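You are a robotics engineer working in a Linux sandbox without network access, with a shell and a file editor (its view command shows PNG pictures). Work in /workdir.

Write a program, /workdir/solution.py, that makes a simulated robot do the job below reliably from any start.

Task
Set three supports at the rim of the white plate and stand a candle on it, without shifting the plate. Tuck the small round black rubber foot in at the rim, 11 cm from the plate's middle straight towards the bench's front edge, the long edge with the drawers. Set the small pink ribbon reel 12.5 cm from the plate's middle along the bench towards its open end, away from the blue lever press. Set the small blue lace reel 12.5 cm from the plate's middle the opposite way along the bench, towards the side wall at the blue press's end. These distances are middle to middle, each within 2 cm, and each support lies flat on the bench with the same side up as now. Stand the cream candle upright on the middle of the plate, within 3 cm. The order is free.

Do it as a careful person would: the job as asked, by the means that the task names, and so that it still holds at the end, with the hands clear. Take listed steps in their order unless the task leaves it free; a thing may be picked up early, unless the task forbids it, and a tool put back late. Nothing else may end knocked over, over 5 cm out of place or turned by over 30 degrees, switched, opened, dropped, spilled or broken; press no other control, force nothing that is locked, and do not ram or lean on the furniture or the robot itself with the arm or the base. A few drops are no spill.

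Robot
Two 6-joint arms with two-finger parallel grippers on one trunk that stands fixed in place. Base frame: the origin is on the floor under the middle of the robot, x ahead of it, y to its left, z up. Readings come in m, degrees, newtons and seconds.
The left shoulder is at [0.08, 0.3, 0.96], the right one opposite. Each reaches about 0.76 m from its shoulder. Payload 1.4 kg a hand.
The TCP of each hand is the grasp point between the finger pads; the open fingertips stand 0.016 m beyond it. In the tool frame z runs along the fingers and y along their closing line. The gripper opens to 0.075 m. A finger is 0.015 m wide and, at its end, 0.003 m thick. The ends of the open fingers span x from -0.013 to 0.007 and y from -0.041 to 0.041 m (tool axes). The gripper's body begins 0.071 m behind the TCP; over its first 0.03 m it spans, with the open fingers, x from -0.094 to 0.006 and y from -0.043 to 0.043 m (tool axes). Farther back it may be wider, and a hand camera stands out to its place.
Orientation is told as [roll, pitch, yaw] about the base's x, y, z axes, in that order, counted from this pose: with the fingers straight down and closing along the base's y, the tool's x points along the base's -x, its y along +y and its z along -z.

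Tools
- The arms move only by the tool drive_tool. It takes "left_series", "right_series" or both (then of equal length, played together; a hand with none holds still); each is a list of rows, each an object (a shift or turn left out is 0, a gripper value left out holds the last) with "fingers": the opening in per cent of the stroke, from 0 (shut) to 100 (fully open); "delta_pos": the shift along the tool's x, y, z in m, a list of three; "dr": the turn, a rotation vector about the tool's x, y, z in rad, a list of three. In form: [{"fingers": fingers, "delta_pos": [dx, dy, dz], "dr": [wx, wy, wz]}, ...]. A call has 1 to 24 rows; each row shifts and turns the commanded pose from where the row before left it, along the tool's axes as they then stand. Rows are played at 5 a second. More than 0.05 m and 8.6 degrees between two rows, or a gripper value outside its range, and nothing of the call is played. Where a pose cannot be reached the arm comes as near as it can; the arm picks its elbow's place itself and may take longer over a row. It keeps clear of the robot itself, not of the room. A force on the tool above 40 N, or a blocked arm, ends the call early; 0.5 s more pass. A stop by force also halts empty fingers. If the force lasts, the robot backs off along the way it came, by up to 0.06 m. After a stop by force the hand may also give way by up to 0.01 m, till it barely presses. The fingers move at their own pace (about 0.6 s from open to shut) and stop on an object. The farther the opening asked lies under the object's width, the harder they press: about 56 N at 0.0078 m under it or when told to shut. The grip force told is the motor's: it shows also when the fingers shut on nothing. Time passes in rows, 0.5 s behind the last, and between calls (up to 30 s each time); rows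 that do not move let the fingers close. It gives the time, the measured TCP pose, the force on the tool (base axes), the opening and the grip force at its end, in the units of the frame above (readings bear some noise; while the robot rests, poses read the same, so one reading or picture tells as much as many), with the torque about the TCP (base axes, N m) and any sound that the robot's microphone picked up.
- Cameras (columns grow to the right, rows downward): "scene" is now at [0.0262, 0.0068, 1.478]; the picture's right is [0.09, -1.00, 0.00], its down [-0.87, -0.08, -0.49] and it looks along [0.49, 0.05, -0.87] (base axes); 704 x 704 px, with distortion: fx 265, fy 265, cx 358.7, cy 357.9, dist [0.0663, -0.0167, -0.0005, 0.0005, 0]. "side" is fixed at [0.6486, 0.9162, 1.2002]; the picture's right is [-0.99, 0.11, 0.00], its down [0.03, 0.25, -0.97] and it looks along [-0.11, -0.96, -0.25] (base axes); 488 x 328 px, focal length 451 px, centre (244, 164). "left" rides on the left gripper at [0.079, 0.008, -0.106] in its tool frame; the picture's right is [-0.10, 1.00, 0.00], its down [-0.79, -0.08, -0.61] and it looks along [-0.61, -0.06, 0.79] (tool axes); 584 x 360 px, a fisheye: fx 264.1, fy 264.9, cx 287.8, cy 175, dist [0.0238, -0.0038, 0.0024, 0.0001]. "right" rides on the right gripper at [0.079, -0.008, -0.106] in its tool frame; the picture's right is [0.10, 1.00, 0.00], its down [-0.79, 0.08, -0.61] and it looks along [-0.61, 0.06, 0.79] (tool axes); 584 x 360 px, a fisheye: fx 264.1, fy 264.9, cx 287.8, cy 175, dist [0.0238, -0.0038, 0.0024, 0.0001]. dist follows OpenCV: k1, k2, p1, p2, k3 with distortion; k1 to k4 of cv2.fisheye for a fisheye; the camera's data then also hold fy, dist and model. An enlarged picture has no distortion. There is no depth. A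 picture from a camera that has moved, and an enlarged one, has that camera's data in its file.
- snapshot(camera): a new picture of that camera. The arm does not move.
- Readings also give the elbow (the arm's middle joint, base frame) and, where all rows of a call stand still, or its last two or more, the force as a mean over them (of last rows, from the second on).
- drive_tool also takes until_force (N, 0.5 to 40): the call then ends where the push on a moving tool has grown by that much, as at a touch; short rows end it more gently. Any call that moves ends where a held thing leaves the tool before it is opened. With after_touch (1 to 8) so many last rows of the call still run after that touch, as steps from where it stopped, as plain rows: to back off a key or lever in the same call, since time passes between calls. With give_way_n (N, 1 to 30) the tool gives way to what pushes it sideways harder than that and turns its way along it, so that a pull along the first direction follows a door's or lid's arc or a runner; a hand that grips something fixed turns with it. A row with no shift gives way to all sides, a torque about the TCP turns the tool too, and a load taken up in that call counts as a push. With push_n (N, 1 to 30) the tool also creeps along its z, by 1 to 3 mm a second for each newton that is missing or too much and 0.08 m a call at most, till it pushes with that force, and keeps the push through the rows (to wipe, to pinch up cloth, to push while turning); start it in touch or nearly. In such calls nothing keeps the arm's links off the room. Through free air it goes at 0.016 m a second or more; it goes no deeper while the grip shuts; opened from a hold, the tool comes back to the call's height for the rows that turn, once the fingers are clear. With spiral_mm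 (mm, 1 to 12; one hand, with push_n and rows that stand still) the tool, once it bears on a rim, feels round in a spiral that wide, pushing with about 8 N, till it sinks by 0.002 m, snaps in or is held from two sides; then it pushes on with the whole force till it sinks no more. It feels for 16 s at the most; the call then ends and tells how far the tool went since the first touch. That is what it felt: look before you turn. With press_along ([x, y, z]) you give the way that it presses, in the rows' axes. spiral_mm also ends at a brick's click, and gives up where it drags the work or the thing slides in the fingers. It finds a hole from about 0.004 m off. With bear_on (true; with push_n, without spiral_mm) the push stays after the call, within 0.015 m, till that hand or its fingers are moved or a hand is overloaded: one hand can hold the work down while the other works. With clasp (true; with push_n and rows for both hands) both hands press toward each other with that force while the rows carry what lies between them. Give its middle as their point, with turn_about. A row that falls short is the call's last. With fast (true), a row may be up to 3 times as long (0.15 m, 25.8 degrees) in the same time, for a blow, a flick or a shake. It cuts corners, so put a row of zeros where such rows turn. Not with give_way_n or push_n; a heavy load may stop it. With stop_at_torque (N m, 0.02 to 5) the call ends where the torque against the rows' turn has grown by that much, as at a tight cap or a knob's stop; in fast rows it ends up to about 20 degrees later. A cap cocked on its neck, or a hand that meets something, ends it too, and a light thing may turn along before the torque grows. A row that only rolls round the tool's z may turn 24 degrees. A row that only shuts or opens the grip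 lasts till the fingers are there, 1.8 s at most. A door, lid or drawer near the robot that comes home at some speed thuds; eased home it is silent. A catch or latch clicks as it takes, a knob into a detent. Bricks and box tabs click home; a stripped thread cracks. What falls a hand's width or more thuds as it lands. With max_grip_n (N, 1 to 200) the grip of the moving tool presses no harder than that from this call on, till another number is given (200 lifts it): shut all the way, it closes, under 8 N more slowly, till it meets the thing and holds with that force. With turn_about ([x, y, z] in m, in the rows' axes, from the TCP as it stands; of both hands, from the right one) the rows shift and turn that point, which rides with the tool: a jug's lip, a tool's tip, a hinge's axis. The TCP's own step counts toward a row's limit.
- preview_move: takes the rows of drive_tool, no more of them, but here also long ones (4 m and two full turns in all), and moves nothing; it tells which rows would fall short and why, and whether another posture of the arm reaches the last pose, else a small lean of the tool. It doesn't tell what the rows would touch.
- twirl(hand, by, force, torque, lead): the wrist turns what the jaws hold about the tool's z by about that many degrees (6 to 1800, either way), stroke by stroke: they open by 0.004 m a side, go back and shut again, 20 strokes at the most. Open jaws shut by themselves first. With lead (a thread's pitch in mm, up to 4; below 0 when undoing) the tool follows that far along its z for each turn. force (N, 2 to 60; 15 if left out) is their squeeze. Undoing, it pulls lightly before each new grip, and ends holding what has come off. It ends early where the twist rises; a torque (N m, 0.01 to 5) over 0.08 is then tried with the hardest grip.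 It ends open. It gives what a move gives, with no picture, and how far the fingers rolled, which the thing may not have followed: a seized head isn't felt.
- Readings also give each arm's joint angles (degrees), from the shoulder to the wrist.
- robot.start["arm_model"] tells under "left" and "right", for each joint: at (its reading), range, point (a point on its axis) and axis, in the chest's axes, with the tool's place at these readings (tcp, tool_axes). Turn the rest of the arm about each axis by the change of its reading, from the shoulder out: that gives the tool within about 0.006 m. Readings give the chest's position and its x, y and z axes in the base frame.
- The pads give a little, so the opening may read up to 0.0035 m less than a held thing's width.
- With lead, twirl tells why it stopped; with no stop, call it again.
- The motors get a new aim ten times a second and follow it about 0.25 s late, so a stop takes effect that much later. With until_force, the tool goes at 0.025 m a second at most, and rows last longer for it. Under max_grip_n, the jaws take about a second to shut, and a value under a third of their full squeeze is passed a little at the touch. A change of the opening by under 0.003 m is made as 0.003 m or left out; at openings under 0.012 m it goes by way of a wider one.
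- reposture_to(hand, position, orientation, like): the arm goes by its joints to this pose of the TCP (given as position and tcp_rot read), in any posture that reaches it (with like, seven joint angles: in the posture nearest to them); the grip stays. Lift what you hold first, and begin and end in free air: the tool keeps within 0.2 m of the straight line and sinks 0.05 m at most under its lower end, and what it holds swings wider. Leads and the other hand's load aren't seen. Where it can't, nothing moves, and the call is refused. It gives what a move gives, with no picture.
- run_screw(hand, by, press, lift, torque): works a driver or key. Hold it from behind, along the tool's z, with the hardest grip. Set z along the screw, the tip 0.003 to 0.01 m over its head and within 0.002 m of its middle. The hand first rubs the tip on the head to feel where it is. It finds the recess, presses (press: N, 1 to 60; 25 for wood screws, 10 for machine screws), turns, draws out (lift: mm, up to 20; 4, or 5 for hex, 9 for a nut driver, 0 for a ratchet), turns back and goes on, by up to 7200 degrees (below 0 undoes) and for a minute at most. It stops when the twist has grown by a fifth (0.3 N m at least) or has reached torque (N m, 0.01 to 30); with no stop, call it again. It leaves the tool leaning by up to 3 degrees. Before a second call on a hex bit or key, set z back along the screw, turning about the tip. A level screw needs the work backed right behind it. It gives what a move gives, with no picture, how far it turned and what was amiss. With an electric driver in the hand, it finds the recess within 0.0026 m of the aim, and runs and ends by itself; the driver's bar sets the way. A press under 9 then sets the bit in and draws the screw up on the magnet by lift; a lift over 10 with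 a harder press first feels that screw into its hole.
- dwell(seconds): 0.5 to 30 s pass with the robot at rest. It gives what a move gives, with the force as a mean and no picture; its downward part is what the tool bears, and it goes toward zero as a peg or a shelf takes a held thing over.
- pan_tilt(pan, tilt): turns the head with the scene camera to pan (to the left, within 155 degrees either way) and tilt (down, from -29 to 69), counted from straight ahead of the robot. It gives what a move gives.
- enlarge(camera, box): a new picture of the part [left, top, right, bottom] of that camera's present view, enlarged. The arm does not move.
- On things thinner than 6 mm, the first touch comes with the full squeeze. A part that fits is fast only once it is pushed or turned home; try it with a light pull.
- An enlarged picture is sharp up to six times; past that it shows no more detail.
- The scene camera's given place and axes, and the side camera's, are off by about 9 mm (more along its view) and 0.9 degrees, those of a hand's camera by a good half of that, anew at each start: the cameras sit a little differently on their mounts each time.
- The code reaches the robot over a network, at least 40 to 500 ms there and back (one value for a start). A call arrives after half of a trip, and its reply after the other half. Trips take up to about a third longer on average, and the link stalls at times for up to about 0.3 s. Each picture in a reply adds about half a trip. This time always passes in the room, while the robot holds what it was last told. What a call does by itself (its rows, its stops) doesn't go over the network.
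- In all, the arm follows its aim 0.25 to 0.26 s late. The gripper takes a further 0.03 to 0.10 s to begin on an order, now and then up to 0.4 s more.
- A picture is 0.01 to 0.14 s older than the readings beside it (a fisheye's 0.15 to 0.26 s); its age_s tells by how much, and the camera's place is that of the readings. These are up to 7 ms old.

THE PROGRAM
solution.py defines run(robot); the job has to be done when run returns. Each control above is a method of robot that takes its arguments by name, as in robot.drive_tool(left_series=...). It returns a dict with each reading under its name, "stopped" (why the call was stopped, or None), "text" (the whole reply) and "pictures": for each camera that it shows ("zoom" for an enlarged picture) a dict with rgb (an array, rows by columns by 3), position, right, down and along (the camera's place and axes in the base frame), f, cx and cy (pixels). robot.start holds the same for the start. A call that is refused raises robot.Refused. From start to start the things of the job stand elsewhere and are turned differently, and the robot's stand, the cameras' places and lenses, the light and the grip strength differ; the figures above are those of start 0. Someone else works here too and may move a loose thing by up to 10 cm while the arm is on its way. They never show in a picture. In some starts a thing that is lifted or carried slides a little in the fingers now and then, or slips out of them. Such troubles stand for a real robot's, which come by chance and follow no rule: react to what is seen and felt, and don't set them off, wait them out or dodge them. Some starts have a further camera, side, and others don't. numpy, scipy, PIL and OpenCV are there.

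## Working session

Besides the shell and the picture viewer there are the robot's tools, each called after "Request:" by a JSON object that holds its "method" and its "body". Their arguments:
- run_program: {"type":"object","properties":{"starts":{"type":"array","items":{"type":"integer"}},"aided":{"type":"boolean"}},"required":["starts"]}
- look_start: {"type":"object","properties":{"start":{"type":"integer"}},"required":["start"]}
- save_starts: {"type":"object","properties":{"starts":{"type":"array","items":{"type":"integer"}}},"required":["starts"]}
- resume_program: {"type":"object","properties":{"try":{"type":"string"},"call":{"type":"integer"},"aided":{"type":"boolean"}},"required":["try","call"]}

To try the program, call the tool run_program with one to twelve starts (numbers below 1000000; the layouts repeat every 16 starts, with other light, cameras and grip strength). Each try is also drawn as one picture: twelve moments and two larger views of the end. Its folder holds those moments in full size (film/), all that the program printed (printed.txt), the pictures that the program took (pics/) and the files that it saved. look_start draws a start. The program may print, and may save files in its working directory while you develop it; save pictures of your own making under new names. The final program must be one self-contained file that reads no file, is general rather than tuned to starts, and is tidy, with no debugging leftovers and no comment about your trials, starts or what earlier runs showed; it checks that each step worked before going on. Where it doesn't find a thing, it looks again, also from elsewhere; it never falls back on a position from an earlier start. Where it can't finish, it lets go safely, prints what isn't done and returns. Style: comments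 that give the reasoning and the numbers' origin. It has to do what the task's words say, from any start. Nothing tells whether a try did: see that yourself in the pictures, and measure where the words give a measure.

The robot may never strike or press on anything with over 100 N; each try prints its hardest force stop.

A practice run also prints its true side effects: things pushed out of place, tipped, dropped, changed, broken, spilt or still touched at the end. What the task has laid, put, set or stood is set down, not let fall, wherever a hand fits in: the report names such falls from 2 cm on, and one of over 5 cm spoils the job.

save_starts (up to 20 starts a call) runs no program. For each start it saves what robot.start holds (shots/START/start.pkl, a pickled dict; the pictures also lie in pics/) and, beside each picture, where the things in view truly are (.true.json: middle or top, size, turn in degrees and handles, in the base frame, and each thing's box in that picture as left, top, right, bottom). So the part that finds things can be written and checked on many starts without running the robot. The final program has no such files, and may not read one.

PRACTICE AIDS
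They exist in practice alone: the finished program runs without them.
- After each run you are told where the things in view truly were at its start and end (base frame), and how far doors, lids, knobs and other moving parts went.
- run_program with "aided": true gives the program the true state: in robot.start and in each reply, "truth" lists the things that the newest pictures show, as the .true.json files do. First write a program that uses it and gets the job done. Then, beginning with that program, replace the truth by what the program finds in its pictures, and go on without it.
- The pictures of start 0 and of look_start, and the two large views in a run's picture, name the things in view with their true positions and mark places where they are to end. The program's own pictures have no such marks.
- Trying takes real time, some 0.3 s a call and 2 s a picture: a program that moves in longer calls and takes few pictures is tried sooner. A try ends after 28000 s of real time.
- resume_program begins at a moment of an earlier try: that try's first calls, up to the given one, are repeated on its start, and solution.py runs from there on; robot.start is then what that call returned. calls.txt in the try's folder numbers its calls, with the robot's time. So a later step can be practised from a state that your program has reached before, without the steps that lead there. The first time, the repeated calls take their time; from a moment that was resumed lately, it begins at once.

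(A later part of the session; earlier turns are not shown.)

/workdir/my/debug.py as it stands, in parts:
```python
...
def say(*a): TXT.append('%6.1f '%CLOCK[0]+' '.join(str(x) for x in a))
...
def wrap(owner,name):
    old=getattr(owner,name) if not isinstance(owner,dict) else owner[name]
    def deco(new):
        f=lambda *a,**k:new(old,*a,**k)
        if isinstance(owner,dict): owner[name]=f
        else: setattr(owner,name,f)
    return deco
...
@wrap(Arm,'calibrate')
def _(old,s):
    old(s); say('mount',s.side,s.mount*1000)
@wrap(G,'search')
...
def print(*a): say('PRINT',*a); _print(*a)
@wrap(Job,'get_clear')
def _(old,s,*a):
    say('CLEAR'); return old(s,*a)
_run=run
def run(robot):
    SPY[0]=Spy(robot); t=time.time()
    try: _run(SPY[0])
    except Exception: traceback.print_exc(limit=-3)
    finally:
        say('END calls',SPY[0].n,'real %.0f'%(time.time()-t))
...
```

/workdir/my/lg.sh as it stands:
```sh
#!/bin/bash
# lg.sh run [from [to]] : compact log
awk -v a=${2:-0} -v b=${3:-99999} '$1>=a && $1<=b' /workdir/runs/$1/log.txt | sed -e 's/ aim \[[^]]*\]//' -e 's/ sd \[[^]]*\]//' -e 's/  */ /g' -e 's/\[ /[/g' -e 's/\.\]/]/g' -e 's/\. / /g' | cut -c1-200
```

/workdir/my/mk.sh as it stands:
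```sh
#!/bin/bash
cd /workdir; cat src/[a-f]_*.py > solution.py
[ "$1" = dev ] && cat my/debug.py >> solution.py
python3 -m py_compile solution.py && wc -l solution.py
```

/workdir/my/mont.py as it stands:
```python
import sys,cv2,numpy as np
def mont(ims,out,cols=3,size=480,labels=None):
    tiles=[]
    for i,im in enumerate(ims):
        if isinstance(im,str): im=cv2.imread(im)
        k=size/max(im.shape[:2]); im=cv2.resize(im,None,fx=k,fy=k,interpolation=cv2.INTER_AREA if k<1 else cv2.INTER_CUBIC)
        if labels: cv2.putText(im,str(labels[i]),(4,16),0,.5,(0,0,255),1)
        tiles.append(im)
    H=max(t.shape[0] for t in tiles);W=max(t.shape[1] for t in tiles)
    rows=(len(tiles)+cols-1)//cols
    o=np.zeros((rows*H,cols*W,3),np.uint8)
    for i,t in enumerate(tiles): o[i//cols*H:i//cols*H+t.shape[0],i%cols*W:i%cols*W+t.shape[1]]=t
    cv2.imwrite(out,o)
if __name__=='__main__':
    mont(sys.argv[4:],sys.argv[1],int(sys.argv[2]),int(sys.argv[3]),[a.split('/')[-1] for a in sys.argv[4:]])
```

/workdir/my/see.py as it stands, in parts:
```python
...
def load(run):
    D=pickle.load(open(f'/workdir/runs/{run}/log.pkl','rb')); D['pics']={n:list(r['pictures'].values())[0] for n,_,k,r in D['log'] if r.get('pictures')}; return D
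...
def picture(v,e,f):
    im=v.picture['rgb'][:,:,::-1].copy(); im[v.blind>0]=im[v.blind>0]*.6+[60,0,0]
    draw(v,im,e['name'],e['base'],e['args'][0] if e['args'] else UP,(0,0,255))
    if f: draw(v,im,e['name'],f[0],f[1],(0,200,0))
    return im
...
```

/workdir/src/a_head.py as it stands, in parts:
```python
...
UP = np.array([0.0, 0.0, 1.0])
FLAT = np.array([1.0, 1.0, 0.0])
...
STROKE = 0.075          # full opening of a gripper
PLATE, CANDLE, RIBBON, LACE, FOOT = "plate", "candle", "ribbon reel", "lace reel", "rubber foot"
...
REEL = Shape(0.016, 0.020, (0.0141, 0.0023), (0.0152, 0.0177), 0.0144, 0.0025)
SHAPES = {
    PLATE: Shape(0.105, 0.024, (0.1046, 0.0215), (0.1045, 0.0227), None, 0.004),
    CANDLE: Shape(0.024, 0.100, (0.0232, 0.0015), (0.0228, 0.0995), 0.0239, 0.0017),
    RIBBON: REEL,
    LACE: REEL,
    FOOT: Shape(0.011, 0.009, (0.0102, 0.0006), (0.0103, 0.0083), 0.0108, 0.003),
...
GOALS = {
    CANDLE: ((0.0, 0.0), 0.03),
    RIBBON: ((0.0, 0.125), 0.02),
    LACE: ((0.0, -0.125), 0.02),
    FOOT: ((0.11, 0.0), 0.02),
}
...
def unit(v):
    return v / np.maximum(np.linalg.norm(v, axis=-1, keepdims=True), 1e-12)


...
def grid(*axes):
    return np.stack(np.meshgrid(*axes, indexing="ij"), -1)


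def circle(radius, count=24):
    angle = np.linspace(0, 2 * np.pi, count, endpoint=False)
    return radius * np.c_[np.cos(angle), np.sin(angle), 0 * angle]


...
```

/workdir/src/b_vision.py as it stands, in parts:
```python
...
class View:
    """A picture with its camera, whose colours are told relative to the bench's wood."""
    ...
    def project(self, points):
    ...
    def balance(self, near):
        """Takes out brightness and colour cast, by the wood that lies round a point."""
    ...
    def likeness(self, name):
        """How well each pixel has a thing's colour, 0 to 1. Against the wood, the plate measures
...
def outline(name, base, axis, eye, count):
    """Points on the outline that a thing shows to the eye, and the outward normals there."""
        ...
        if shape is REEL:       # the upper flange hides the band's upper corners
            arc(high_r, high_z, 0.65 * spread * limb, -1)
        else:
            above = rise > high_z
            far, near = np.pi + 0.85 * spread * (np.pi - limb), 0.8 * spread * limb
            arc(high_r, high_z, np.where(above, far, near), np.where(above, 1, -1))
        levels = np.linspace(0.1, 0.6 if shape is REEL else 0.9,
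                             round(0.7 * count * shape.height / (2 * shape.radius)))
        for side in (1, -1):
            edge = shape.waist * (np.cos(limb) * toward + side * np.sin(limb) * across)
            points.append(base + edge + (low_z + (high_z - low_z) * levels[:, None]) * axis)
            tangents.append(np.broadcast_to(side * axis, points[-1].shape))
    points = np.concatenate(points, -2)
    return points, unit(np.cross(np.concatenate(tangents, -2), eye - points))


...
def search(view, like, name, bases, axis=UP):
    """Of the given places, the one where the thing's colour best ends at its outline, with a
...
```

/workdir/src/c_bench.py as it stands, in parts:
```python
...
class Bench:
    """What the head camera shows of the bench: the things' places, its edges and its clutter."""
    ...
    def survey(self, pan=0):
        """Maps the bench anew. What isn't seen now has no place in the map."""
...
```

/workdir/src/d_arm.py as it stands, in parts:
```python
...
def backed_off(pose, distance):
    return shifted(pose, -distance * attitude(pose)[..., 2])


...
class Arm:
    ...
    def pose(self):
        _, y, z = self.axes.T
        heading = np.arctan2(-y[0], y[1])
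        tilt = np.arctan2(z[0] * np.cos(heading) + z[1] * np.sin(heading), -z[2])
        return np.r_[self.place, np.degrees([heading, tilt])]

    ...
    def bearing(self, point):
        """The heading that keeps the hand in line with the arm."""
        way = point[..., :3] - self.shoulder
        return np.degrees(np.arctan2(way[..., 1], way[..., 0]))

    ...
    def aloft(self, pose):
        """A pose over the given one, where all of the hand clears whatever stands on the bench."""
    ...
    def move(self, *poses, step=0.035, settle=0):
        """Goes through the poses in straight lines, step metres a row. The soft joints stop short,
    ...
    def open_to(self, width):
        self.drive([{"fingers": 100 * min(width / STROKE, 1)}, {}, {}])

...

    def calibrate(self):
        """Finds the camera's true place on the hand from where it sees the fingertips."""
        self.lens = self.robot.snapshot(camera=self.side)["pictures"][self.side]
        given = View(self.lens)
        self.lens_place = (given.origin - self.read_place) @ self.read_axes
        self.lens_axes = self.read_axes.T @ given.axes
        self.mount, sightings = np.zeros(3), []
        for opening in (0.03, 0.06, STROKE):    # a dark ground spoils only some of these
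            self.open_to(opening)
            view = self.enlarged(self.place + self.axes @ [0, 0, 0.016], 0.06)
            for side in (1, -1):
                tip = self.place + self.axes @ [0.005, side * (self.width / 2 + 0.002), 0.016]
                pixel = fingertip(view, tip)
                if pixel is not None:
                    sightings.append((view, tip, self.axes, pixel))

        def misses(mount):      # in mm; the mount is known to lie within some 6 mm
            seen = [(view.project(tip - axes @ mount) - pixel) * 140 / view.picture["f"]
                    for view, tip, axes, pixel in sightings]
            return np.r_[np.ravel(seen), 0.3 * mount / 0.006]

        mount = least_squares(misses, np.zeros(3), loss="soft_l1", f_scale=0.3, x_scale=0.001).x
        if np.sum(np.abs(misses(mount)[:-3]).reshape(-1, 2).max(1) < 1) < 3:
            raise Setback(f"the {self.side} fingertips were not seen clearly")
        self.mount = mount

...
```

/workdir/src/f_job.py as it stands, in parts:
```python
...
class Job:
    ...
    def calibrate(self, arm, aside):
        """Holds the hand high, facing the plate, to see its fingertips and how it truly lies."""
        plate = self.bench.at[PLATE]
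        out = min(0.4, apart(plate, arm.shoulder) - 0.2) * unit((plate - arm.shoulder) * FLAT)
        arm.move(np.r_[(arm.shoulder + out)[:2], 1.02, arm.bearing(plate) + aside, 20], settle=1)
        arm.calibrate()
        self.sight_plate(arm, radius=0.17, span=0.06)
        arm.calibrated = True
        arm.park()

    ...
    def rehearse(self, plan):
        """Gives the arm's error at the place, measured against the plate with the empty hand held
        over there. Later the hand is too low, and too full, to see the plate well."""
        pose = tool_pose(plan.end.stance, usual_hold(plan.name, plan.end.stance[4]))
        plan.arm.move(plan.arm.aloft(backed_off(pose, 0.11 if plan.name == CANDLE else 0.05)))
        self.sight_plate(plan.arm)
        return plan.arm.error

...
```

```bash
cd /workdir && ls runs | tail -4; my/lg.sh 008_start2 0 130 | grep -v ' mv ' ; echo; my/lg.sh 008_start12 0 90 | grep -v ' mv '; echo;  my/lg.sh 008_start3 | grep -v ' mv ' | cut -c1-170
```

```text
007_start1
008_start12
008_start2
008_start3
 11.2 #9 SURVEY [639 -37] ang -0.0 cand [-167 424] e[4.7 4.7] ribb [-219 202] e[4.5 3.4] lace [-256 22] e[2 -1.7] rubb [-8 -314] e[-0.3 0.5]
 27.2 mount left [-0.4 3.1 5.6]
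 27.2 #19 see plate OK score 1.00 seen 0.80 agree 1.00 d [28.2 -8.2 -2.1] lean [0.5 0.5]
 27.2 cor plate True miss [-28.2 8.2 2.1] [0.5 -0.5] shift [-27.1 10.2 1 ] twist [-0.3 -0.2 1 ]
 44.5 PRINT Setback: the right fingertips were not seen clearly.
 44.5 CLEAR
 55.8 #39 SURVEY [635 -41] ang -0.0 cand [-167 423] e[4.5 4 ] ribb [-218 202] e[4.6 2.8] lace None rubb [-7 -314] e[0.6 -0.2]
 70.9 mount right [0.4 4.1 -0.2]
 70.9 #49 see plate OK score 1.00 seen 0.70 agree 1.00 d [34.1 -2.6 2.3] lean [-1.3 0.7]
 70.9 cor plate True miss [-34.1 2.6 -2.3] [0.7 1.3] shift [-28.7 -3.3 2 ] twist [-1.6 0.7 -0.4]
 108.1 PLAN candle 2.0 left ('pick 0.5', array([35., 68]), 0.075) ('end 0.2', np.float64(-31.0)) 0.1s
 114.8 #73 see plate NO score 0.24
 114.8 PRINT Setback: the left hand did not see the plate where it was.
 114.8 CLEAR
 126.8 #83 SURVEY [644 -33] ang -0.0 cand [-167 424] e[5 5] ribb [-219 202] e[4.4 3.5] lace [-257 22] e[1.4 -1.6] rubb [-9 -313] e[-1.1 0.9]
 126.8 PLAN candle 2.3 left ('pick 0.4', array([36., 68]), 0.075) ('end 0.6', np.float64(-30.0)) 0.1s

 10.6 #9 SURVEY [647 -87] ang -0.0 cand [-115 452] e[4.5 3.8] ribb [-112 121] e[3.6 0.6] lace [-182 -151] e[1.2 -0.7] rubb [-8 -159] e[1.2 -0.7]
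 23.6 mount left [-8.7 7.7 8.6]
 23.6 #19 see plate OK score 0.88 seen 1.00 agree 1.00 d [13.1 -44.8 16.5] lean [-1.3 2.6]
 23.6 cor plate True miss [-13.1 44.8 -16.5] [2.6 1.3] shift [-18 27.7 -1.2] twist [-2.1 2.5 -1.7]
 38.8 mount right [3 2.3 3.3]
 38.8 #30 see plate OK score 1.00 seen 0.79 agree 1.00 d [16 -2.1 2.1] lean [-0.2 -2.3]
 38.8 cor plate True miss [-16 2.1 -2.1] [-2.3 0.2] shift [-13.6 3.6 1.6] twist [1.5 1 -1.8]
 43.1 PLAN candle 6.4 left ('pick 0.3', array([24., 71]), 0.075) ('end 4.4', np.float64(-33.0)) 0.1s
 49.2 #34 see plate NO score 0.00
 49.2 PRINT Setback: the left hand did not see the plate where it was.
 49.2 CLEAR
 60.6 #44 SURVEY [642 -88] ang -0.0 cand [-115 452] e[4 3.6] ribb [-113 121] e[3.5 0.6] lace [-181 -151] e[1.6 -1.4] rubb [-8 -159] e[1.5 -1.1]
 60.6 PLAN candle 5.5 left ('pick 0.4', array([24., 71]), 0.075) ('end 3.4', np.float64(-34.0)) 0.1s
 69.0 #47 see plate NO score 0.00
 69.0 PRINT Setback: the left hand did not see the plate where it was.
 69.0 CLEAR
 80.4 #57 SURVEY [652 -87] ang -0.0 cand [-115 452] e[4.3 4.2] ribb [-112 121] e[3.6 1 ] lace [-182 -150] e[0.5 -0.4] rubb [-8 -159] e[0.6 -0.6]
 80.4 PLAN candle 7.9 left ('pick 0.3', array([16., 71]), 0.075) ('end 5.9', np.float64(-33.0)) 0.1s
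 89.0 #60 see plate NO score 0.00
 89.0 PRINT Setback: the left hand did not see the plate where it was.
 89.0 CLEAR

 10.7 #9 SURVEY [691 106] ang -0.0 cand [-192 353] e[1.1 0.5] ribb [-264 142] e[0.8 1 ] lace [-180 -97] e[1.8 0.3] rubb [-0 -440] e[2.8 -2.6]
 23.5 PRINT Setback: the left fingertips were not seen clearly.
 23.5 CLEAR
 33.6 #28 SURVEY [692 105] ang -0.0 cand [-192 353] e[1 0.6] ribb [-265 142] e[0.5 0.7] lace [-181 -97] e[1.2 0.3] rubb [-1 -440] e[2.5 -2.6]
 46.1 mount left [-1.8 -5.1 3.2]
 46.1 #38 see plate OK score 1.00 seen 0.70 agree 0.96 d [-14.3 -17.9 9.6] lean [-2.2 -1 ]
 46.1 cor plate True miss [14.3 17.9 -9.6] [-1 2.2] shift [16.4 11.5 -2.3] twist [0.3 2.1 -2.4]
 61.1 mount right [-3.5 0.2 -0.7]
 61.1 #49 see plate OK score 1.00 seen 0.65 agree 0.98 d [-20.6 12.6 20.9] lean [-2.7 -0.1]
 61.1 cor plate True miss [20.6 -12.6 -20.9] [-0.1 2.7] shift [17.3 -1.6 -6.1] twist [-0.8 2.1 3 ]
 66.0 PLAN candle 0.3 left ('pick 0.1', array([28., 53]), 0.075) ('end 0.1', np.float64(-17.0)) 0.1s
 71.6 #53 see plate OK score 0.94 seen 0.55 agree 1.00 d [3.7 6.8 5.2] lean [-1.1 -1.3]
 71.6 cor plate True miss [-3.7 -6.8 -5.2] [-1.3 1.1] shift [13.7 5.5 -7.1] twist [-0 2.3 -4.3]
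 77.6 #58 see candle OK score 1.00 seen 1.00 agree 1.00 d [-3.4 8.3 0.9] lean [-0.5 -0.3]
 77.6 cor candle True miss [3.4 -8.3 -0.9] [-0.3 0.5] shift [17.3 -2.3 -7.8] twist [0.1 2.4 -4.3]
 81.0 #61 see candle OK score 0.98 seen 1.00 agree 0.99 d [0.4 -0.5 1 ] lean [-2.3 -0.3]
 81.0 cor candle True miss [-0.4 0.5 -1 ] [-0.3 2.3] shift [17.9 -1.6 -8.8] twist [0.1 2.6 -4.1]
 84.0 #64 see candle OK score 0.99 seen 1.00 agree 1.00 d [0.1 0.9 -0.5] lean [0.9 -0.1]
 84.0 cor candle True miss [-0.1 -0.9 0.5] [-0.1 -0.9] shift [17.5 -2.4 -8.4] twist [0 2.5 -4.3]
 87.5 ROUTE hold [56.3 0 44.9] end [0 0 0] [-17 53] h 0.040 len 0.40/0.40 7
 90.1 #68 see candle OK score 1.00 seen 0.66 agree 1.00 d [-0.6 -0.1 0.2] lean [0.9 -0.4]
 90.1 #69 pm False 0.98
 93.6 #72 see candle OK score 1.00 seen 0.66 agree 1.00 d [-0.4 0.4 0.6] lean [-0.6 -0.5]
 93.6 #73 pm False 0.96
 97.1 #76 see candle OK score 1.00 seen 0.66 agree 1.00 d [-0.3 0.8 0.2] lean [-0.6 -0.4]
 97.1 #77 pm False 0.95
 100.5 #80 see candle OK score 1.00 seen 0.66 agree 1.00 d [-0.3 0.4 0.3] lean [0.1 -0.8]
 100.5 #81 pm False 0.97
 104.0 #84 see candle OK score 0.99 seen 0.66 agree 0.98 d [-0.6 0.9 0.4] lean [0.6 -0.5]
 104.0 #85 pm False 0.97
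 107.5 #88 see candle OK score 0.95 seen 0.66 agree 1.00 d [-0.7 1.4 0.2] lean [0.6 -0.8]
 107.5 #89 pm False 0.90
 110.1 #91 see candle OK score 0.94 seen 0.66 agree 1.00 d [-1.2 1.3 0.3] lean [0.2 -1 ]
 110.1 #92 pm False 0.68
 110.1 DOWN cost 0.0 open 0.075 hold [56.3 0 44.9]
 128.4 #108 SURVEY [692 105] ang -0.0 cand [-1 1] e[1.1 0.2] ribb [-264 142] e[0.7 0.9] lace [-181 -97] e[1.4 0.3] rubb [-0 -440] e[2.7 -2.5]
 128.4 PLAN ribbon reel 10.4 left ('pick 0.6', array([43., 44]), 0.059) ('end 9.6', np.float64(-13.0)) 0.2s
 136.5 #111 see plate OK score 0.90 seen 0.71 agree 0.89 d [2.6 3.4 -4.3] lean [-0.6 -0.8]
 136.5 cor plate True miss [-2.6 -3.4 4.3] [-0.8 0.6] shift [12.5 4.3 -4.3] twist [0.6 2.6 -4.9]
 142.7 #116 see ribbon reel OK score 0.90 seen 1.00 agree 1.00 d [-2.6 -0.6 0 ] lean [-0.9 2.4]
 142.7 cor ribbon reel True miss [2.6 0.6 -0 ] [2.4 0.9] shift [15.2 4.7 -4.7] twist [0.5 2.5 -4.6]
 146.6 #120 see ribbon reel OK score 0.98 seen 1.00 agree 1.00 d [0 -0.7 1.2] lean [-0.8 1.9]
 146.6 cor ribbon reel True miss [-0 0.7 -1.2] [1.9 0.8] shift [15.1 5.2 -5.8] twist [0.6 2.3 -4.4]
 149.4 #123 see ribbon reel OK score 0.93 seen 1.00 agree 1.00 d [-0.8 3.2 0.4] lean [-1.3 0.9]
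 149.4 cor ribbon reel True miss [0.8 -3.2 -0.4] [0.9 1.3] shift [16.2 2.4 -6.2] twist [-0.3 2.2 -4.7]
 156.5 ROUTE hold [6 -0 17.9] end [0 10 0] [-37 44] h 0.020 len 0.29/0.29 5
 158.7 #130 pm False 0.91
 162.0 #133 pm False 0.90
 165.2 #136 pm False 0.89
 168.5 #139 pm False 0.89
 171.9 #142 pm False 0.89
 171.9 DOWN cost 8.4 open 0.039 hold [6 -0 17.9]
 188.4 #157 SURVEY [692 105] ang -0.0 cand [-1 1] e[1 0.1] ribb [1 6] e[1.3 0.5] lace [-181 -97] e[1.5 0.3] rubb [-0 -439] e[2.7 -2.5]
 188.4 PLAN lace reel 14.9 right ('pick 3.5', array([22., 50]), 0.059) ('end 10.9', np.float64(31.0)) 0.2s
 197.1 #160 see plate OK score 0.92 seen 1.00 agree 0.93 d [2 4.5 2.9] lean [-0.7 -0.4]
 197.1 cor plate True miss [-2 -4.5 -2.9] [-0.4 0.7] shift [17.2 -5.3 -7.6] twist [-1 2.6 2.8]
 204.2 #166 see lace reel OK score 0.99 seen 1.00 agree 1.00 d [1.9 -2.8 -1.1] lean [-0.1 -0.8]
 204.2 cor lace reel True miss [-1.9 2.8 1.1] [-0.8 0.1] shift [15.3 -2.3 -6.4] twist [-0.9 2.6 2.8]
 208.3 #170 see lace reel OK score 0.94 seen 1.00 agree 1.00 d [-0.9 -0.5 1 ] lean [0.5 -0.5]
 208.3 cor lace reel True miss [0.9 0.5 -1 ] [-0.5 -0.5] shift [15.9 -1.9 -7.3] twist [-0.9 2.6 2.7]
 212.2 #174 see lace reel OK score 1.00 seen 1.00 agree 1.00 d [-0.3 0.6 0.5] lean [-0.8 -0.8]
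 212.2 cor lace reel True miss [0.3 -0.6 -0.5] [-0.8 0.8] shift [16.1 -2.4 -7.5] twist [-1 2.6 2.7]
 219.0 ROUTE hold [7.9 -0 16.4] end [0 -7 0] [39 50] h 0.020 len 0.20/0.20 3
 221.2 #181 pm False 0.91
 224.6 #184 pm False 0.91
 227.4 #186 pm False 0.91
 227.4 DOWN cost 12.0 open 0.039 hold [7.9 -0 16.4]
 245.9 #202 SURVEY [692 105] ang -0.0 cand [-1 1] e[1.1 0.1] ribb [1 6] e[1.4 0.4] lace [4 -6] e[2.9 0.2] rubb [-0 -439] e[2.7 -2.4]
 245.9 PLAN rubber foot 16.4 right ('pick 2.0', array([-60., 47]), 0.049) ('end 14.1', np.float64(15.0)) 0.1s
 254.8 #205 see plate OK score 0.90 seen 1.00 agree 0.93 d [-2.7 6 -1.3] lean [0.5 -1.8]
 254.8 cor plate True miss [2.7 -6 1.3] [-1.8 -0.5] shift [18.6 -7.1 -6.7] twist [0.1 2.5 1.6]
 262.4 #211 see rubber foot OK score 1.00 seen 1.00 agree 1.00 d [0.1 -0.6 -3.7] lean [0.5 0.7]
 262.4 cor rubber foot True miss [-0.1 0.6 3.7] [0.7 -0.5] shift [18.5 -6.8 -3 ] twist [0.1 2.5 1.7]
 266.4 #215 see rubber foot OK score 1.00 seen 1.00 agree 1.00 d [0.3 -3.7 -0.4] lean [-1 0.6]
 266.4 cor rubber foot True miss [-0.3 3.7 0.4] [0.6 1 ] shift [19.4 -4.1 -3.1] twist [0.6 2.4 1.8]
 269.2 #218 see rubber foot OK score 1.00 seen 1.00 agree 1.00 d [0.5 -1.5 0.4] lean [-1.6 1.5]
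 269.2 cor rubber foot True miss [-0.5 1.5 -0.4] [1.5 1.6] shift [19.4 -3.4 -3.6] twist [0.8 2.3 1.8]
 273.3 ROUTE hold [7.8 -0 16.2] end [-12.5 0 0 ] [7 47] h 0.020 len 0.44/0.44 7
 275.7 #222 pm False 0.90
 278.8 #225 pm False 0.90
 281.9 #228 pm False 0.90
 285.0 #231 pm False 0.91
 288.0 #234 pm False 0.48
 291.1 #237 pm False 0.47
 293.3 #239 pm False 0.23
 293.3 DOWN cost 12.1 open 0.038 hold [7.8 -0 16.2]
 313.6 #256 SURVEY [692 105] ang -0.0 cand [-1 1] e[1.1 0.1] ribb [1 6] e[1.3 0.4] lace [4 -6] e[2.8 0.2] rubb [-11 3] e[1.4 0.5]
 313.6 END calls 256 real 506
```

```bash
cd /workdir && cat > my/ft.py <<'EOF'
import sys; sys.path.insert(0,'/workdir/my')
from see import *
ims=[];lab=[]
for run,ns in (('008_start2',range(21,31)),('008_start3',range(10,20))):
    D=load(run)
    for n,name,k,r in D['log']:
        if n in ns and name=='enlarge' and k['camera']!='scene':
            ims.append(r['pictures']['zoom']['rgb'][:,:,::-1].copy()); lab.append(f'{run} {n}')
D=load('008_start2'); ims.append(D['pics'][73][:,:,::-1].copy()); lab.append('73')
ims.append(D['pics'][37][:,:,::-1].copy()); lab.append('37')
mont(ims,'/workdir/my/m.png',4,360,lab)
EOF
python3 my/ft.py
```

```text
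Traceback (most recent call last):
  File "/workdir/my/ft.py", line 9, in <module>
    D=load('008_start2'); ims.append(D['pics'][73][:,:,::-1].copy()); lab.append('73')
                                     ~~~~~~~~~~~~~^^^^^^^^^^
KeyError: (slice(None, None, None), slice(None, None, None), slice(None, None, -1))
```

View /workdir/my/m.png

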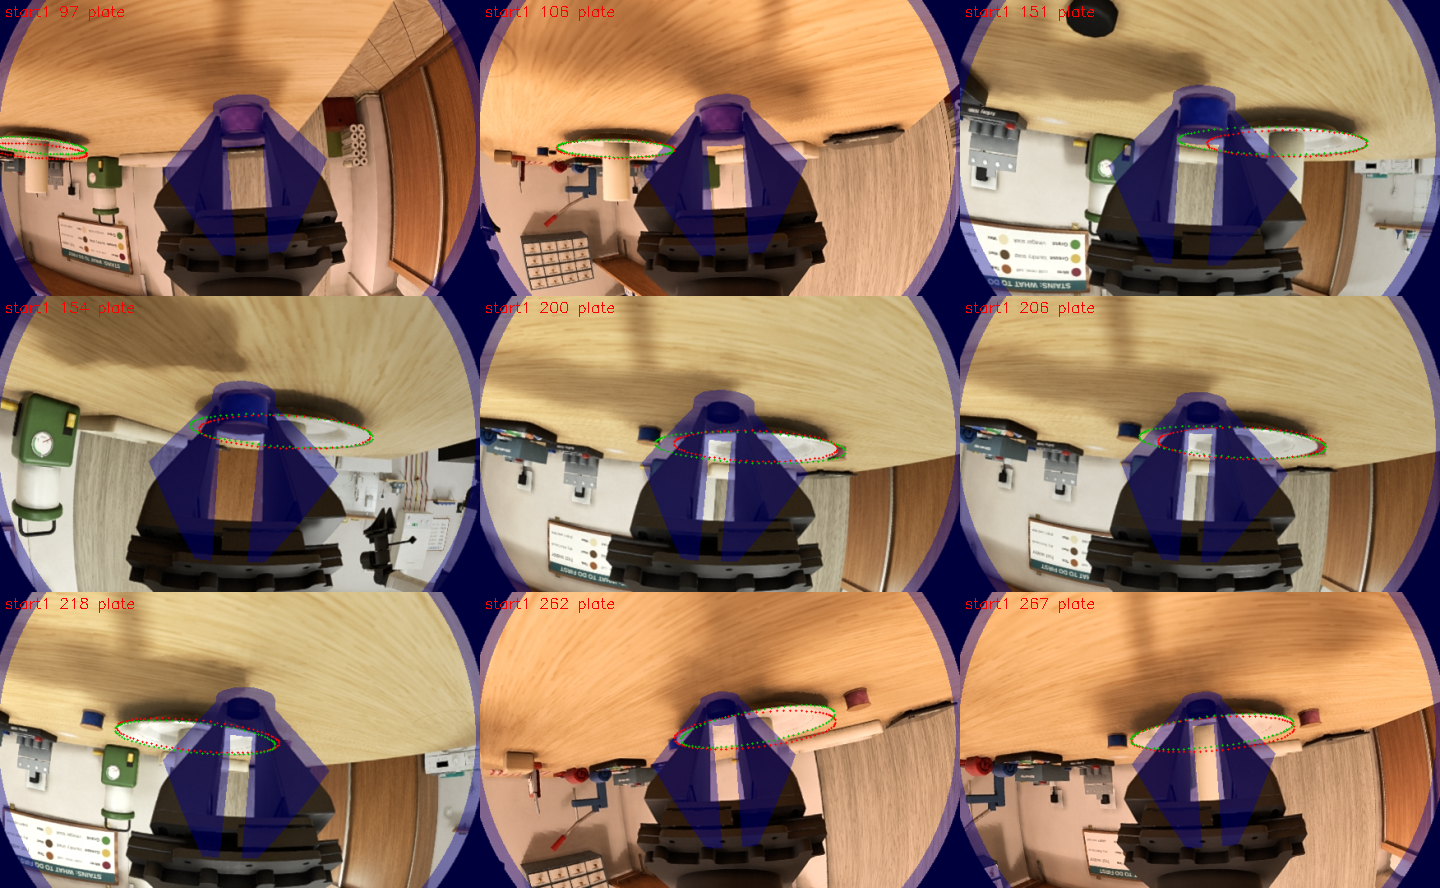

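```bash
cd /workdir && sed -i "s/D\['pics'\]\[73\]\[/D['pics'][73]['rgb'][/; s/D\['pics'\]\[37\]\[/D['pics'][37]['rgb'][/" my/ft.py && python3 my/ft.py && echo ok
```

```text
ok
```

View /workdir/my/m.png

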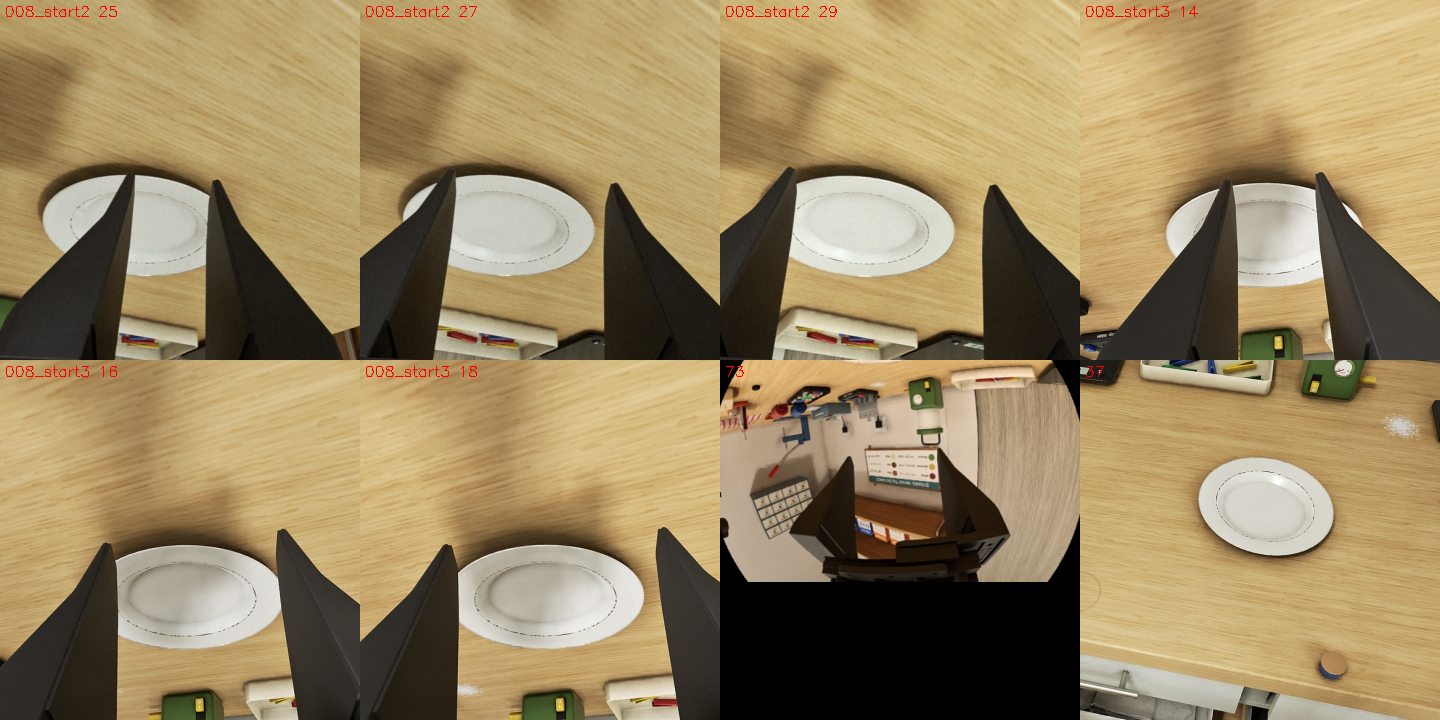

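```bash
cd /workdir && cat > my/sv.py <<'EOF'
# re-runs all logged surveys with the present code: sv.py [-v] RUN...
import sys; sys.path.insert(0,'/workdir/my')
from see import *
import see
class Replay:
    def __init__(s,log): s.log=list(log)
    def pan_tilt(s,**k): pass
    def snapshot(s,**k): return s.log.pop(0)[3]
    enlarge=snapshot
def surveys(D):
    L=D['log']
    for i,(n,name,k,r) in enumerate(L):
        if name=='pan_tilt' and i+4<len(L) and L[i+4][1]=='enlarge': yield n,k,L[i+1:i+5]
if __name__=='__main__':
  V='-v' in sys.argv; S={}
  s0,f0=see.search,see.fit
  def s1(v,l,n,b,*a):
      r=s0(v,l,n,b,*a); S.setdefault(n,[]).append((len(b),round(float(r[1]),2))); return r
  def f1(v,l,n,*a,**k):
      r=f0(v,l,n,*a,**k); S[n].append('a%.2f'%r.agree); return r
  see.search,see.fit=s1,f1
  for run in sys.argv[1:]:
    if run=='-v': continue
    run,_,only=run.partition(':'); D=load(run)
    for n,k,log in surveys(D):
        if only and str(n) not in only.split(','): continue
        S.clear(); b=Bench(Replay(log)); b.survey(); T={t['name']:np.array(t['centre']) for e in log for t in e[3].get('truth',[]) if 'centre' in t}; P=b.at[PLATE]
        print(run,n,k['pan'],((b.corner-P)[:2]*1000).round(),*[f"{m[:4]} "+('MISSING' if m not in b.at else f"e{((b.at[m]-P)-(T[m]-T[PLATE]))[:2]*1000}" if m in T else f"{(b.at[m]-P)[:2]*1000}")+(' %.2f'%max(x[1] for x in S[m] if type(x)==tuple)) for m in GOALS])
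        if V: print('   ',S)
EOF
python3 my/sv.py -v 008_start2:5,35,79
```

```text
008_start2 5 0 [-298.  530.] cand e[4.7 4.7] 1.00 ribb e[4.5 3.4] 0.55 lace e[ 2.  -1.7] 0.38 rubb e[-0.3  0.5] 1.00
    {'plate': [(12298, 0.96), 'a1.00'], 'candle': [(1089, 0.53), (202, 1.0), (7, 0.22), 'a0.99'], 'ribbon reel': [(0, -1.0), (46, 0.55), (5, -0.43), 'a0.98'], 'lace reel': [(27, 0.26), (0, -1.0), (449, 0.38), 'a1.00'], 'rubber foot': [(107, 0.31), (6, -0.42), (732, 1.0), 'a1.00']}
008_start2 35 12 [-298.  530.] cand e[4.5 4. ] 0.99 ribb e[4.6 2.8] 0.62 lace MISSING 0.32 rubb e[ 0.6 -0.2] 1.00
    {'plate': [(12298, 0.73), 'a1.00'], 'candle': [(1067, 0.49), (227, 0.99), (1, 0.17), 'a0.99'], 'ribbon reel': [(0, -1.0), (45, 0.62), (3, -0.44), 'a0.93'], 'lace reel': [(27, 0.32), (0, -1.0), (288, 0.13)], 'rubber foot': [(74, -0.07), (10, -0.43), (675, 1.0), 'a1.00']}
008_start2 79 -12 [-298.  526.] cand e[5. 5.] 1.00 ribb e[4.4 3.5] 0.60 lace e[ 1.4 -1.6] 0.39 rubb e[-1.1  0.9] 1.00
    {'plate': [(12298, 0.92), 'a1.00'], 'candle': [(1119, 0.51), (191, 1.0), (7, 0.3), 'a0.99'], 'ribbon reel': [(0, -1.0), (46, 0.6), (4, -0.47), 'a0.98'], 'lace reel': [(24, 0.32), (0, -1.0), (373, 0.39), 'a1.00'], 'rubber foot': [(211, 0.49), (13, -0.41), (716, 1.0), 'a1.00']}
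```

```bash
cd /workdir && cat > my/t7.py <<'EOF'
import sys; sys.path.insert(0,'/workdir/my')
from sv import *
ims=[];lab=[]
for run,n0,name in (('008_start2',5,LACE),('008_start2',35,LACE),('008_start3',5,RIBBON),('008_start12',5,LACE)):
    D=load(run)
    for n,k,log in surveys(D):
        if n!=n0: continue
        b=Bench(Replay(log)); b.survey(); T={t['name']:np.array(t['centre']) for e in log for t in e[3].get('truth',[]) if 'centre' in t}
        p=b.at[PLATE]+(T[name]-T[PLATE])*FLAT
        for e in log[1:]:
            v=View(e[3]['pictures']['zoom']); v.origin=v.origin+b.error; v.balance(p); u=v.project(p+[0,0,.01]).astype(int)
            if (u<30).any() or (u>v.blind.shape[0]-30).any(): continue
            like=v.likeness(name); st=np.arange(-.008,.008,.001); g,s=search(v,like,name,p+grid(st,st,[0]).reshape(-1,3))
            c=lambda a:cv2.resize(a[u[1]-30:u[1]+30,u[0]-30:u[0]+30],None,fx=6,fy=6,interpolation=cv2.INTER_NEAREST)
            im=c(v.picture['rgb'][:,:,::-1]); L=c((like*255).astype(np.uint8)[...,None].repeat(3,-1))
            pts,nr=outline(name,g,UP,v.origin,7)
            for k,col in((-1,(0,200,0)),(1,(0,0,255))):
                for q in v.project(pts+k*SHAPES[name].probe*nr):
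                    for I in(im,L): cv2.circle(I,tuple(((q-u+30)*6).astype(int).tolist()),2,col,-1)
            ims+=[im,L]; lab+=[f'{run} {n} {s:.2f}','']
mont(ims,'/workdir/my/m.png',4,300,lab)
EOF
python3 my/t7.py && echo ok
```

```text
ok
```

View /workdir/my/m.png

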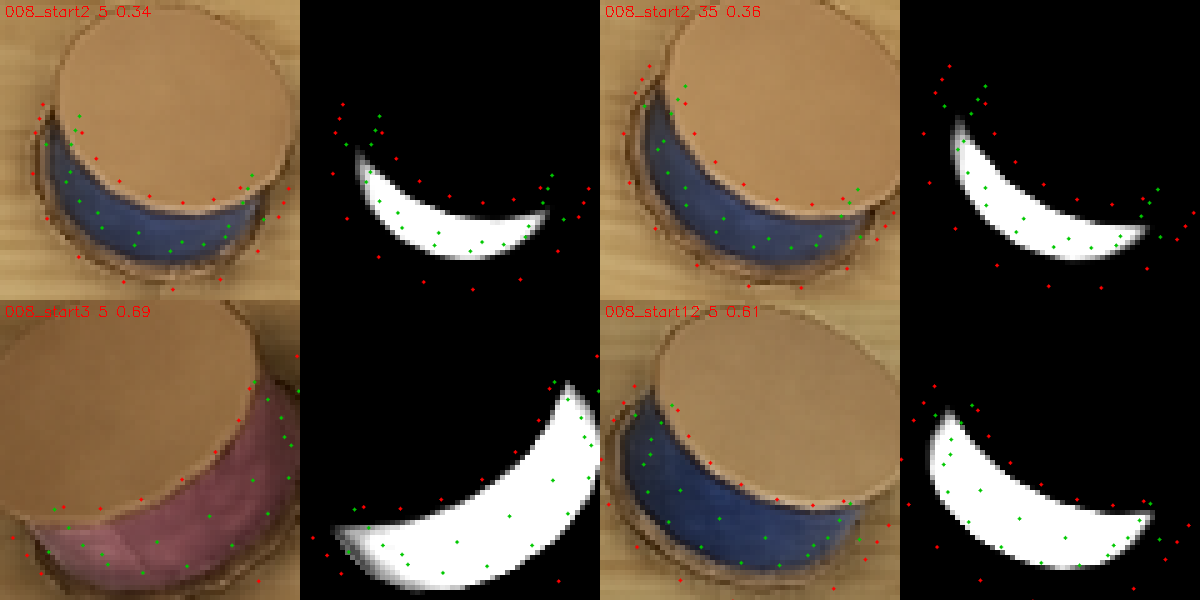

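```bash
cd /workdir && cat > my/ed.py <<'EOF'
def sub(f,a,b,n=1):
    f=f if f.startswith('my/') else 'src/'+[x for x in __import__('os').listdir('/workdir/src') if x.startswith(f+'_')][0]
    f='/workdir/'+f; s=open(f).read(); assert s.count(a)>=1,(f,a); open(f,'w').write(s.replace(a,b) if n==0 else s.replace(a,b,n))
EOF
PYTHONPATH=my python3 - <<'EOF'
from ed import sub
sub('b','''        for side in (1, -1):
            edge = shape.waist''','''        steep = np.mean(unit(eye - base) @ axis) > 0.5      # then that flange hides the sides too
        for side in () if shape is REEL and steep else (1, -1):
            edge = shape.waist''')
sub('d','''    def calibrate(self):
        """Finds the camera's true place on the hand from where it sees the fingertips."""
''','''    def calibrate(self, pose):
        """Finds the camera's true place on the hand from where it sees the fingertips. A shadow
        behind one spoils that sighting, so they are seen at several tilts and openings."""
        self.move(pose)
''')
sub('d','''        for opening in (0.03, 0.06, STROKE):    # a dark ground spoils only some of these
            self.open_to(opening)
''','''        for lean, opening in ((8, 0.03), (4, 0.05), (-3, 0.06), (0, STROKE)):
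            self.move(pose + [0, 0, 0, 0, lean])
            self.open_to(opening)
''')
sub('d','.max(1) < 1) < 3:','.max(1) < 1) < 4:')
sub('f','''        arm.move(np.r_[(arm.shoulder + out)[:2], 1.02, arm.bearing(plate) + aside, 20], settle=1)
        arm.calibrate()
''','''        arm.calibrate(np.r_[(arm.shoulder + out)[:2], 1.02, arm.bearing(plate) + aside, 22])
''')
sub('f','''        plan.arm.move(plan.arm.aloft(backed_off(pose, 0.11 if plan.name == CANDLE else 0.05)))
''','''        pose = backed_off(pose, 0.11 if plan.name == CANDLE else 0.05)
        pose[4] = min(pose[4], 44)      # tilted any more, the camera would look over the plate
        plan.arm.move(plan.arm.aloft(pose))
''')
sub('my/debug.py','''def _(old,s):
    old(s); say('mount',s.side,s.mount*1000)''','''def _(old,s,*a):
    TIPS.clear()
    try: old(s,*a)
    finally: say('mount',s.side,s.mount*1000,''.join(TIPS))
TIPS=[]
@wrap(G,'fingertip')
def _(old,*a):
    r=old(*a); TIPS.append('-' if r is None else 'x'); return r''')
EOF
my/mk.sh dev; python3 my/sv.py 008_start2:5,35,79 008_start3 008_start12:5,40,53 007_start1:5,237
```

```text
1165 solution.py
008_start2 5 0 [-298.  530.] cand e[4.7 4.7] 1.00 ribb e[4.6 3.4] 0.85 lace e[ 2.  -1.7] 0.75 rubb e[-0.3  0.5] 1.00
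008_start2 35 12 [-298.  530.] cand e[4.5 4. ] 0.99 ribb e[4.7 2.7] 0.87 lace e[ 2.7 -2.2] 0.67 rubb e[ 0.6 -0.2] 1.00
008_start2 79 -12 [-298.  526.] cand e[5. 5.] 1.00 ribb e[4.5 3.4] 0.85 lace e[ 1.4 -1.6] 0.76 rubb e[-1.1  0.9] 1.00
008_start3 5 0 [-310.  514.] cand e[1.1 0.5] 1.00 ribb e[0.8 1. ] 0.83 lace e[1.9 0.6] 0.77 rubb e[ 2.8 -2.6] 1.00
008_start3 24 12 [-313.  514.] cand e[1.  0.6] 1.00 ribb e[0.4 0.7] 0.84 lace e[1.3 0.5] 0.77 rubb e[ 2.5 -2.6] 1.00
008_start3 104 12 [-310.  514.] cand e[1.1 0.2] 1.00 ribb e[0.7 0.9] 0.85 lace e[1.5 0.5] 0.76 rubb e[ 2.7 -2.5] 1.00
008_start3 153 12 [-310.  514.] cand e[1.  0.1] 1.00 ribb e[1.3 0.6] 0.81 lace e[1.6 0.5] 0.77 rubb e[ 2.7 -2.5] 1.00
008_start3 198 12 [-310.  518.] cand e[1.1 0.1] 1.00 ribb e[1.2 0.6] 0.81 lace e[2.8 0.4] 0.79 rubb e[ 2.7 -2.4] 1.00
008_start3 252 12 [-313.  514.] cand e[1.1 0.1] 1.00 ribb e[1.3 0.6] 0.81 lace e[2.9 0.4] 0.79 rubb e[1.4 0.5] 1.00
008_start12 5 0 [-298.  586.] cand e[4.5 3.8] 1.00 ribb e[3.7 0.7] 0.83 lace e[ 1.2 -0.7] 0.80 rubb e[ 1.2 -0.7] 1.00
008_start12 40 12 [-298.  582.] cand e[4.  3.6] 1.00 ribb e[3.5 0.7] 0.82 lace e[ 1.7 -1.4] 0.79 rubb e[ 1.5 -1.1] 1.00
008_start12 53 -12 [-298.  582.] cand e[4.3 4.2] 1.00 ribb e[3.7 0.9] 0.86 lace e[ 0.5 -0.2] 0.80 rubb e[ 0.6 -0.6] 1.00
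007_start1 5 0 [-298.  482.] cand e[3.3 1.6] 1.00 ribb e[4.5 3.4] 0.75 lace e[ 0.8 -0.5] 0.79 rubb e[ 0.3 -0.1] 1.00
007_start1 237 0 [-298.  482.] cand e[ 0.8 -0.5] 1.00 ribb e[3.7 0.4] 0.83 lace e[1.  0.2] 0.79 rubb e[1.7 0.2] 1.00
```

```bash
cd /workdir && echo "Job.ROUNDS=9" >> my/debug.py && my/mk.sh dev && cat > my/sm.sh <<'EOF'
#!/bin/bash
# short summary of runs
for r in "$@"; do echo "== $r"; /workdir/my/lg.sh $r | grep -E 'SURVEY|PLAN|END|!!| NO |cor [a-z ]* False|pm True|PRINT|mount' | sed -e 's/np.float64//g; s/array//g; s/ang -*0.0 //; s/ e\[[^]]*\]//g' | cut -c1-150; done
EOF
chmod +x my/sm.sh
```

```text
1166 solution.py
```

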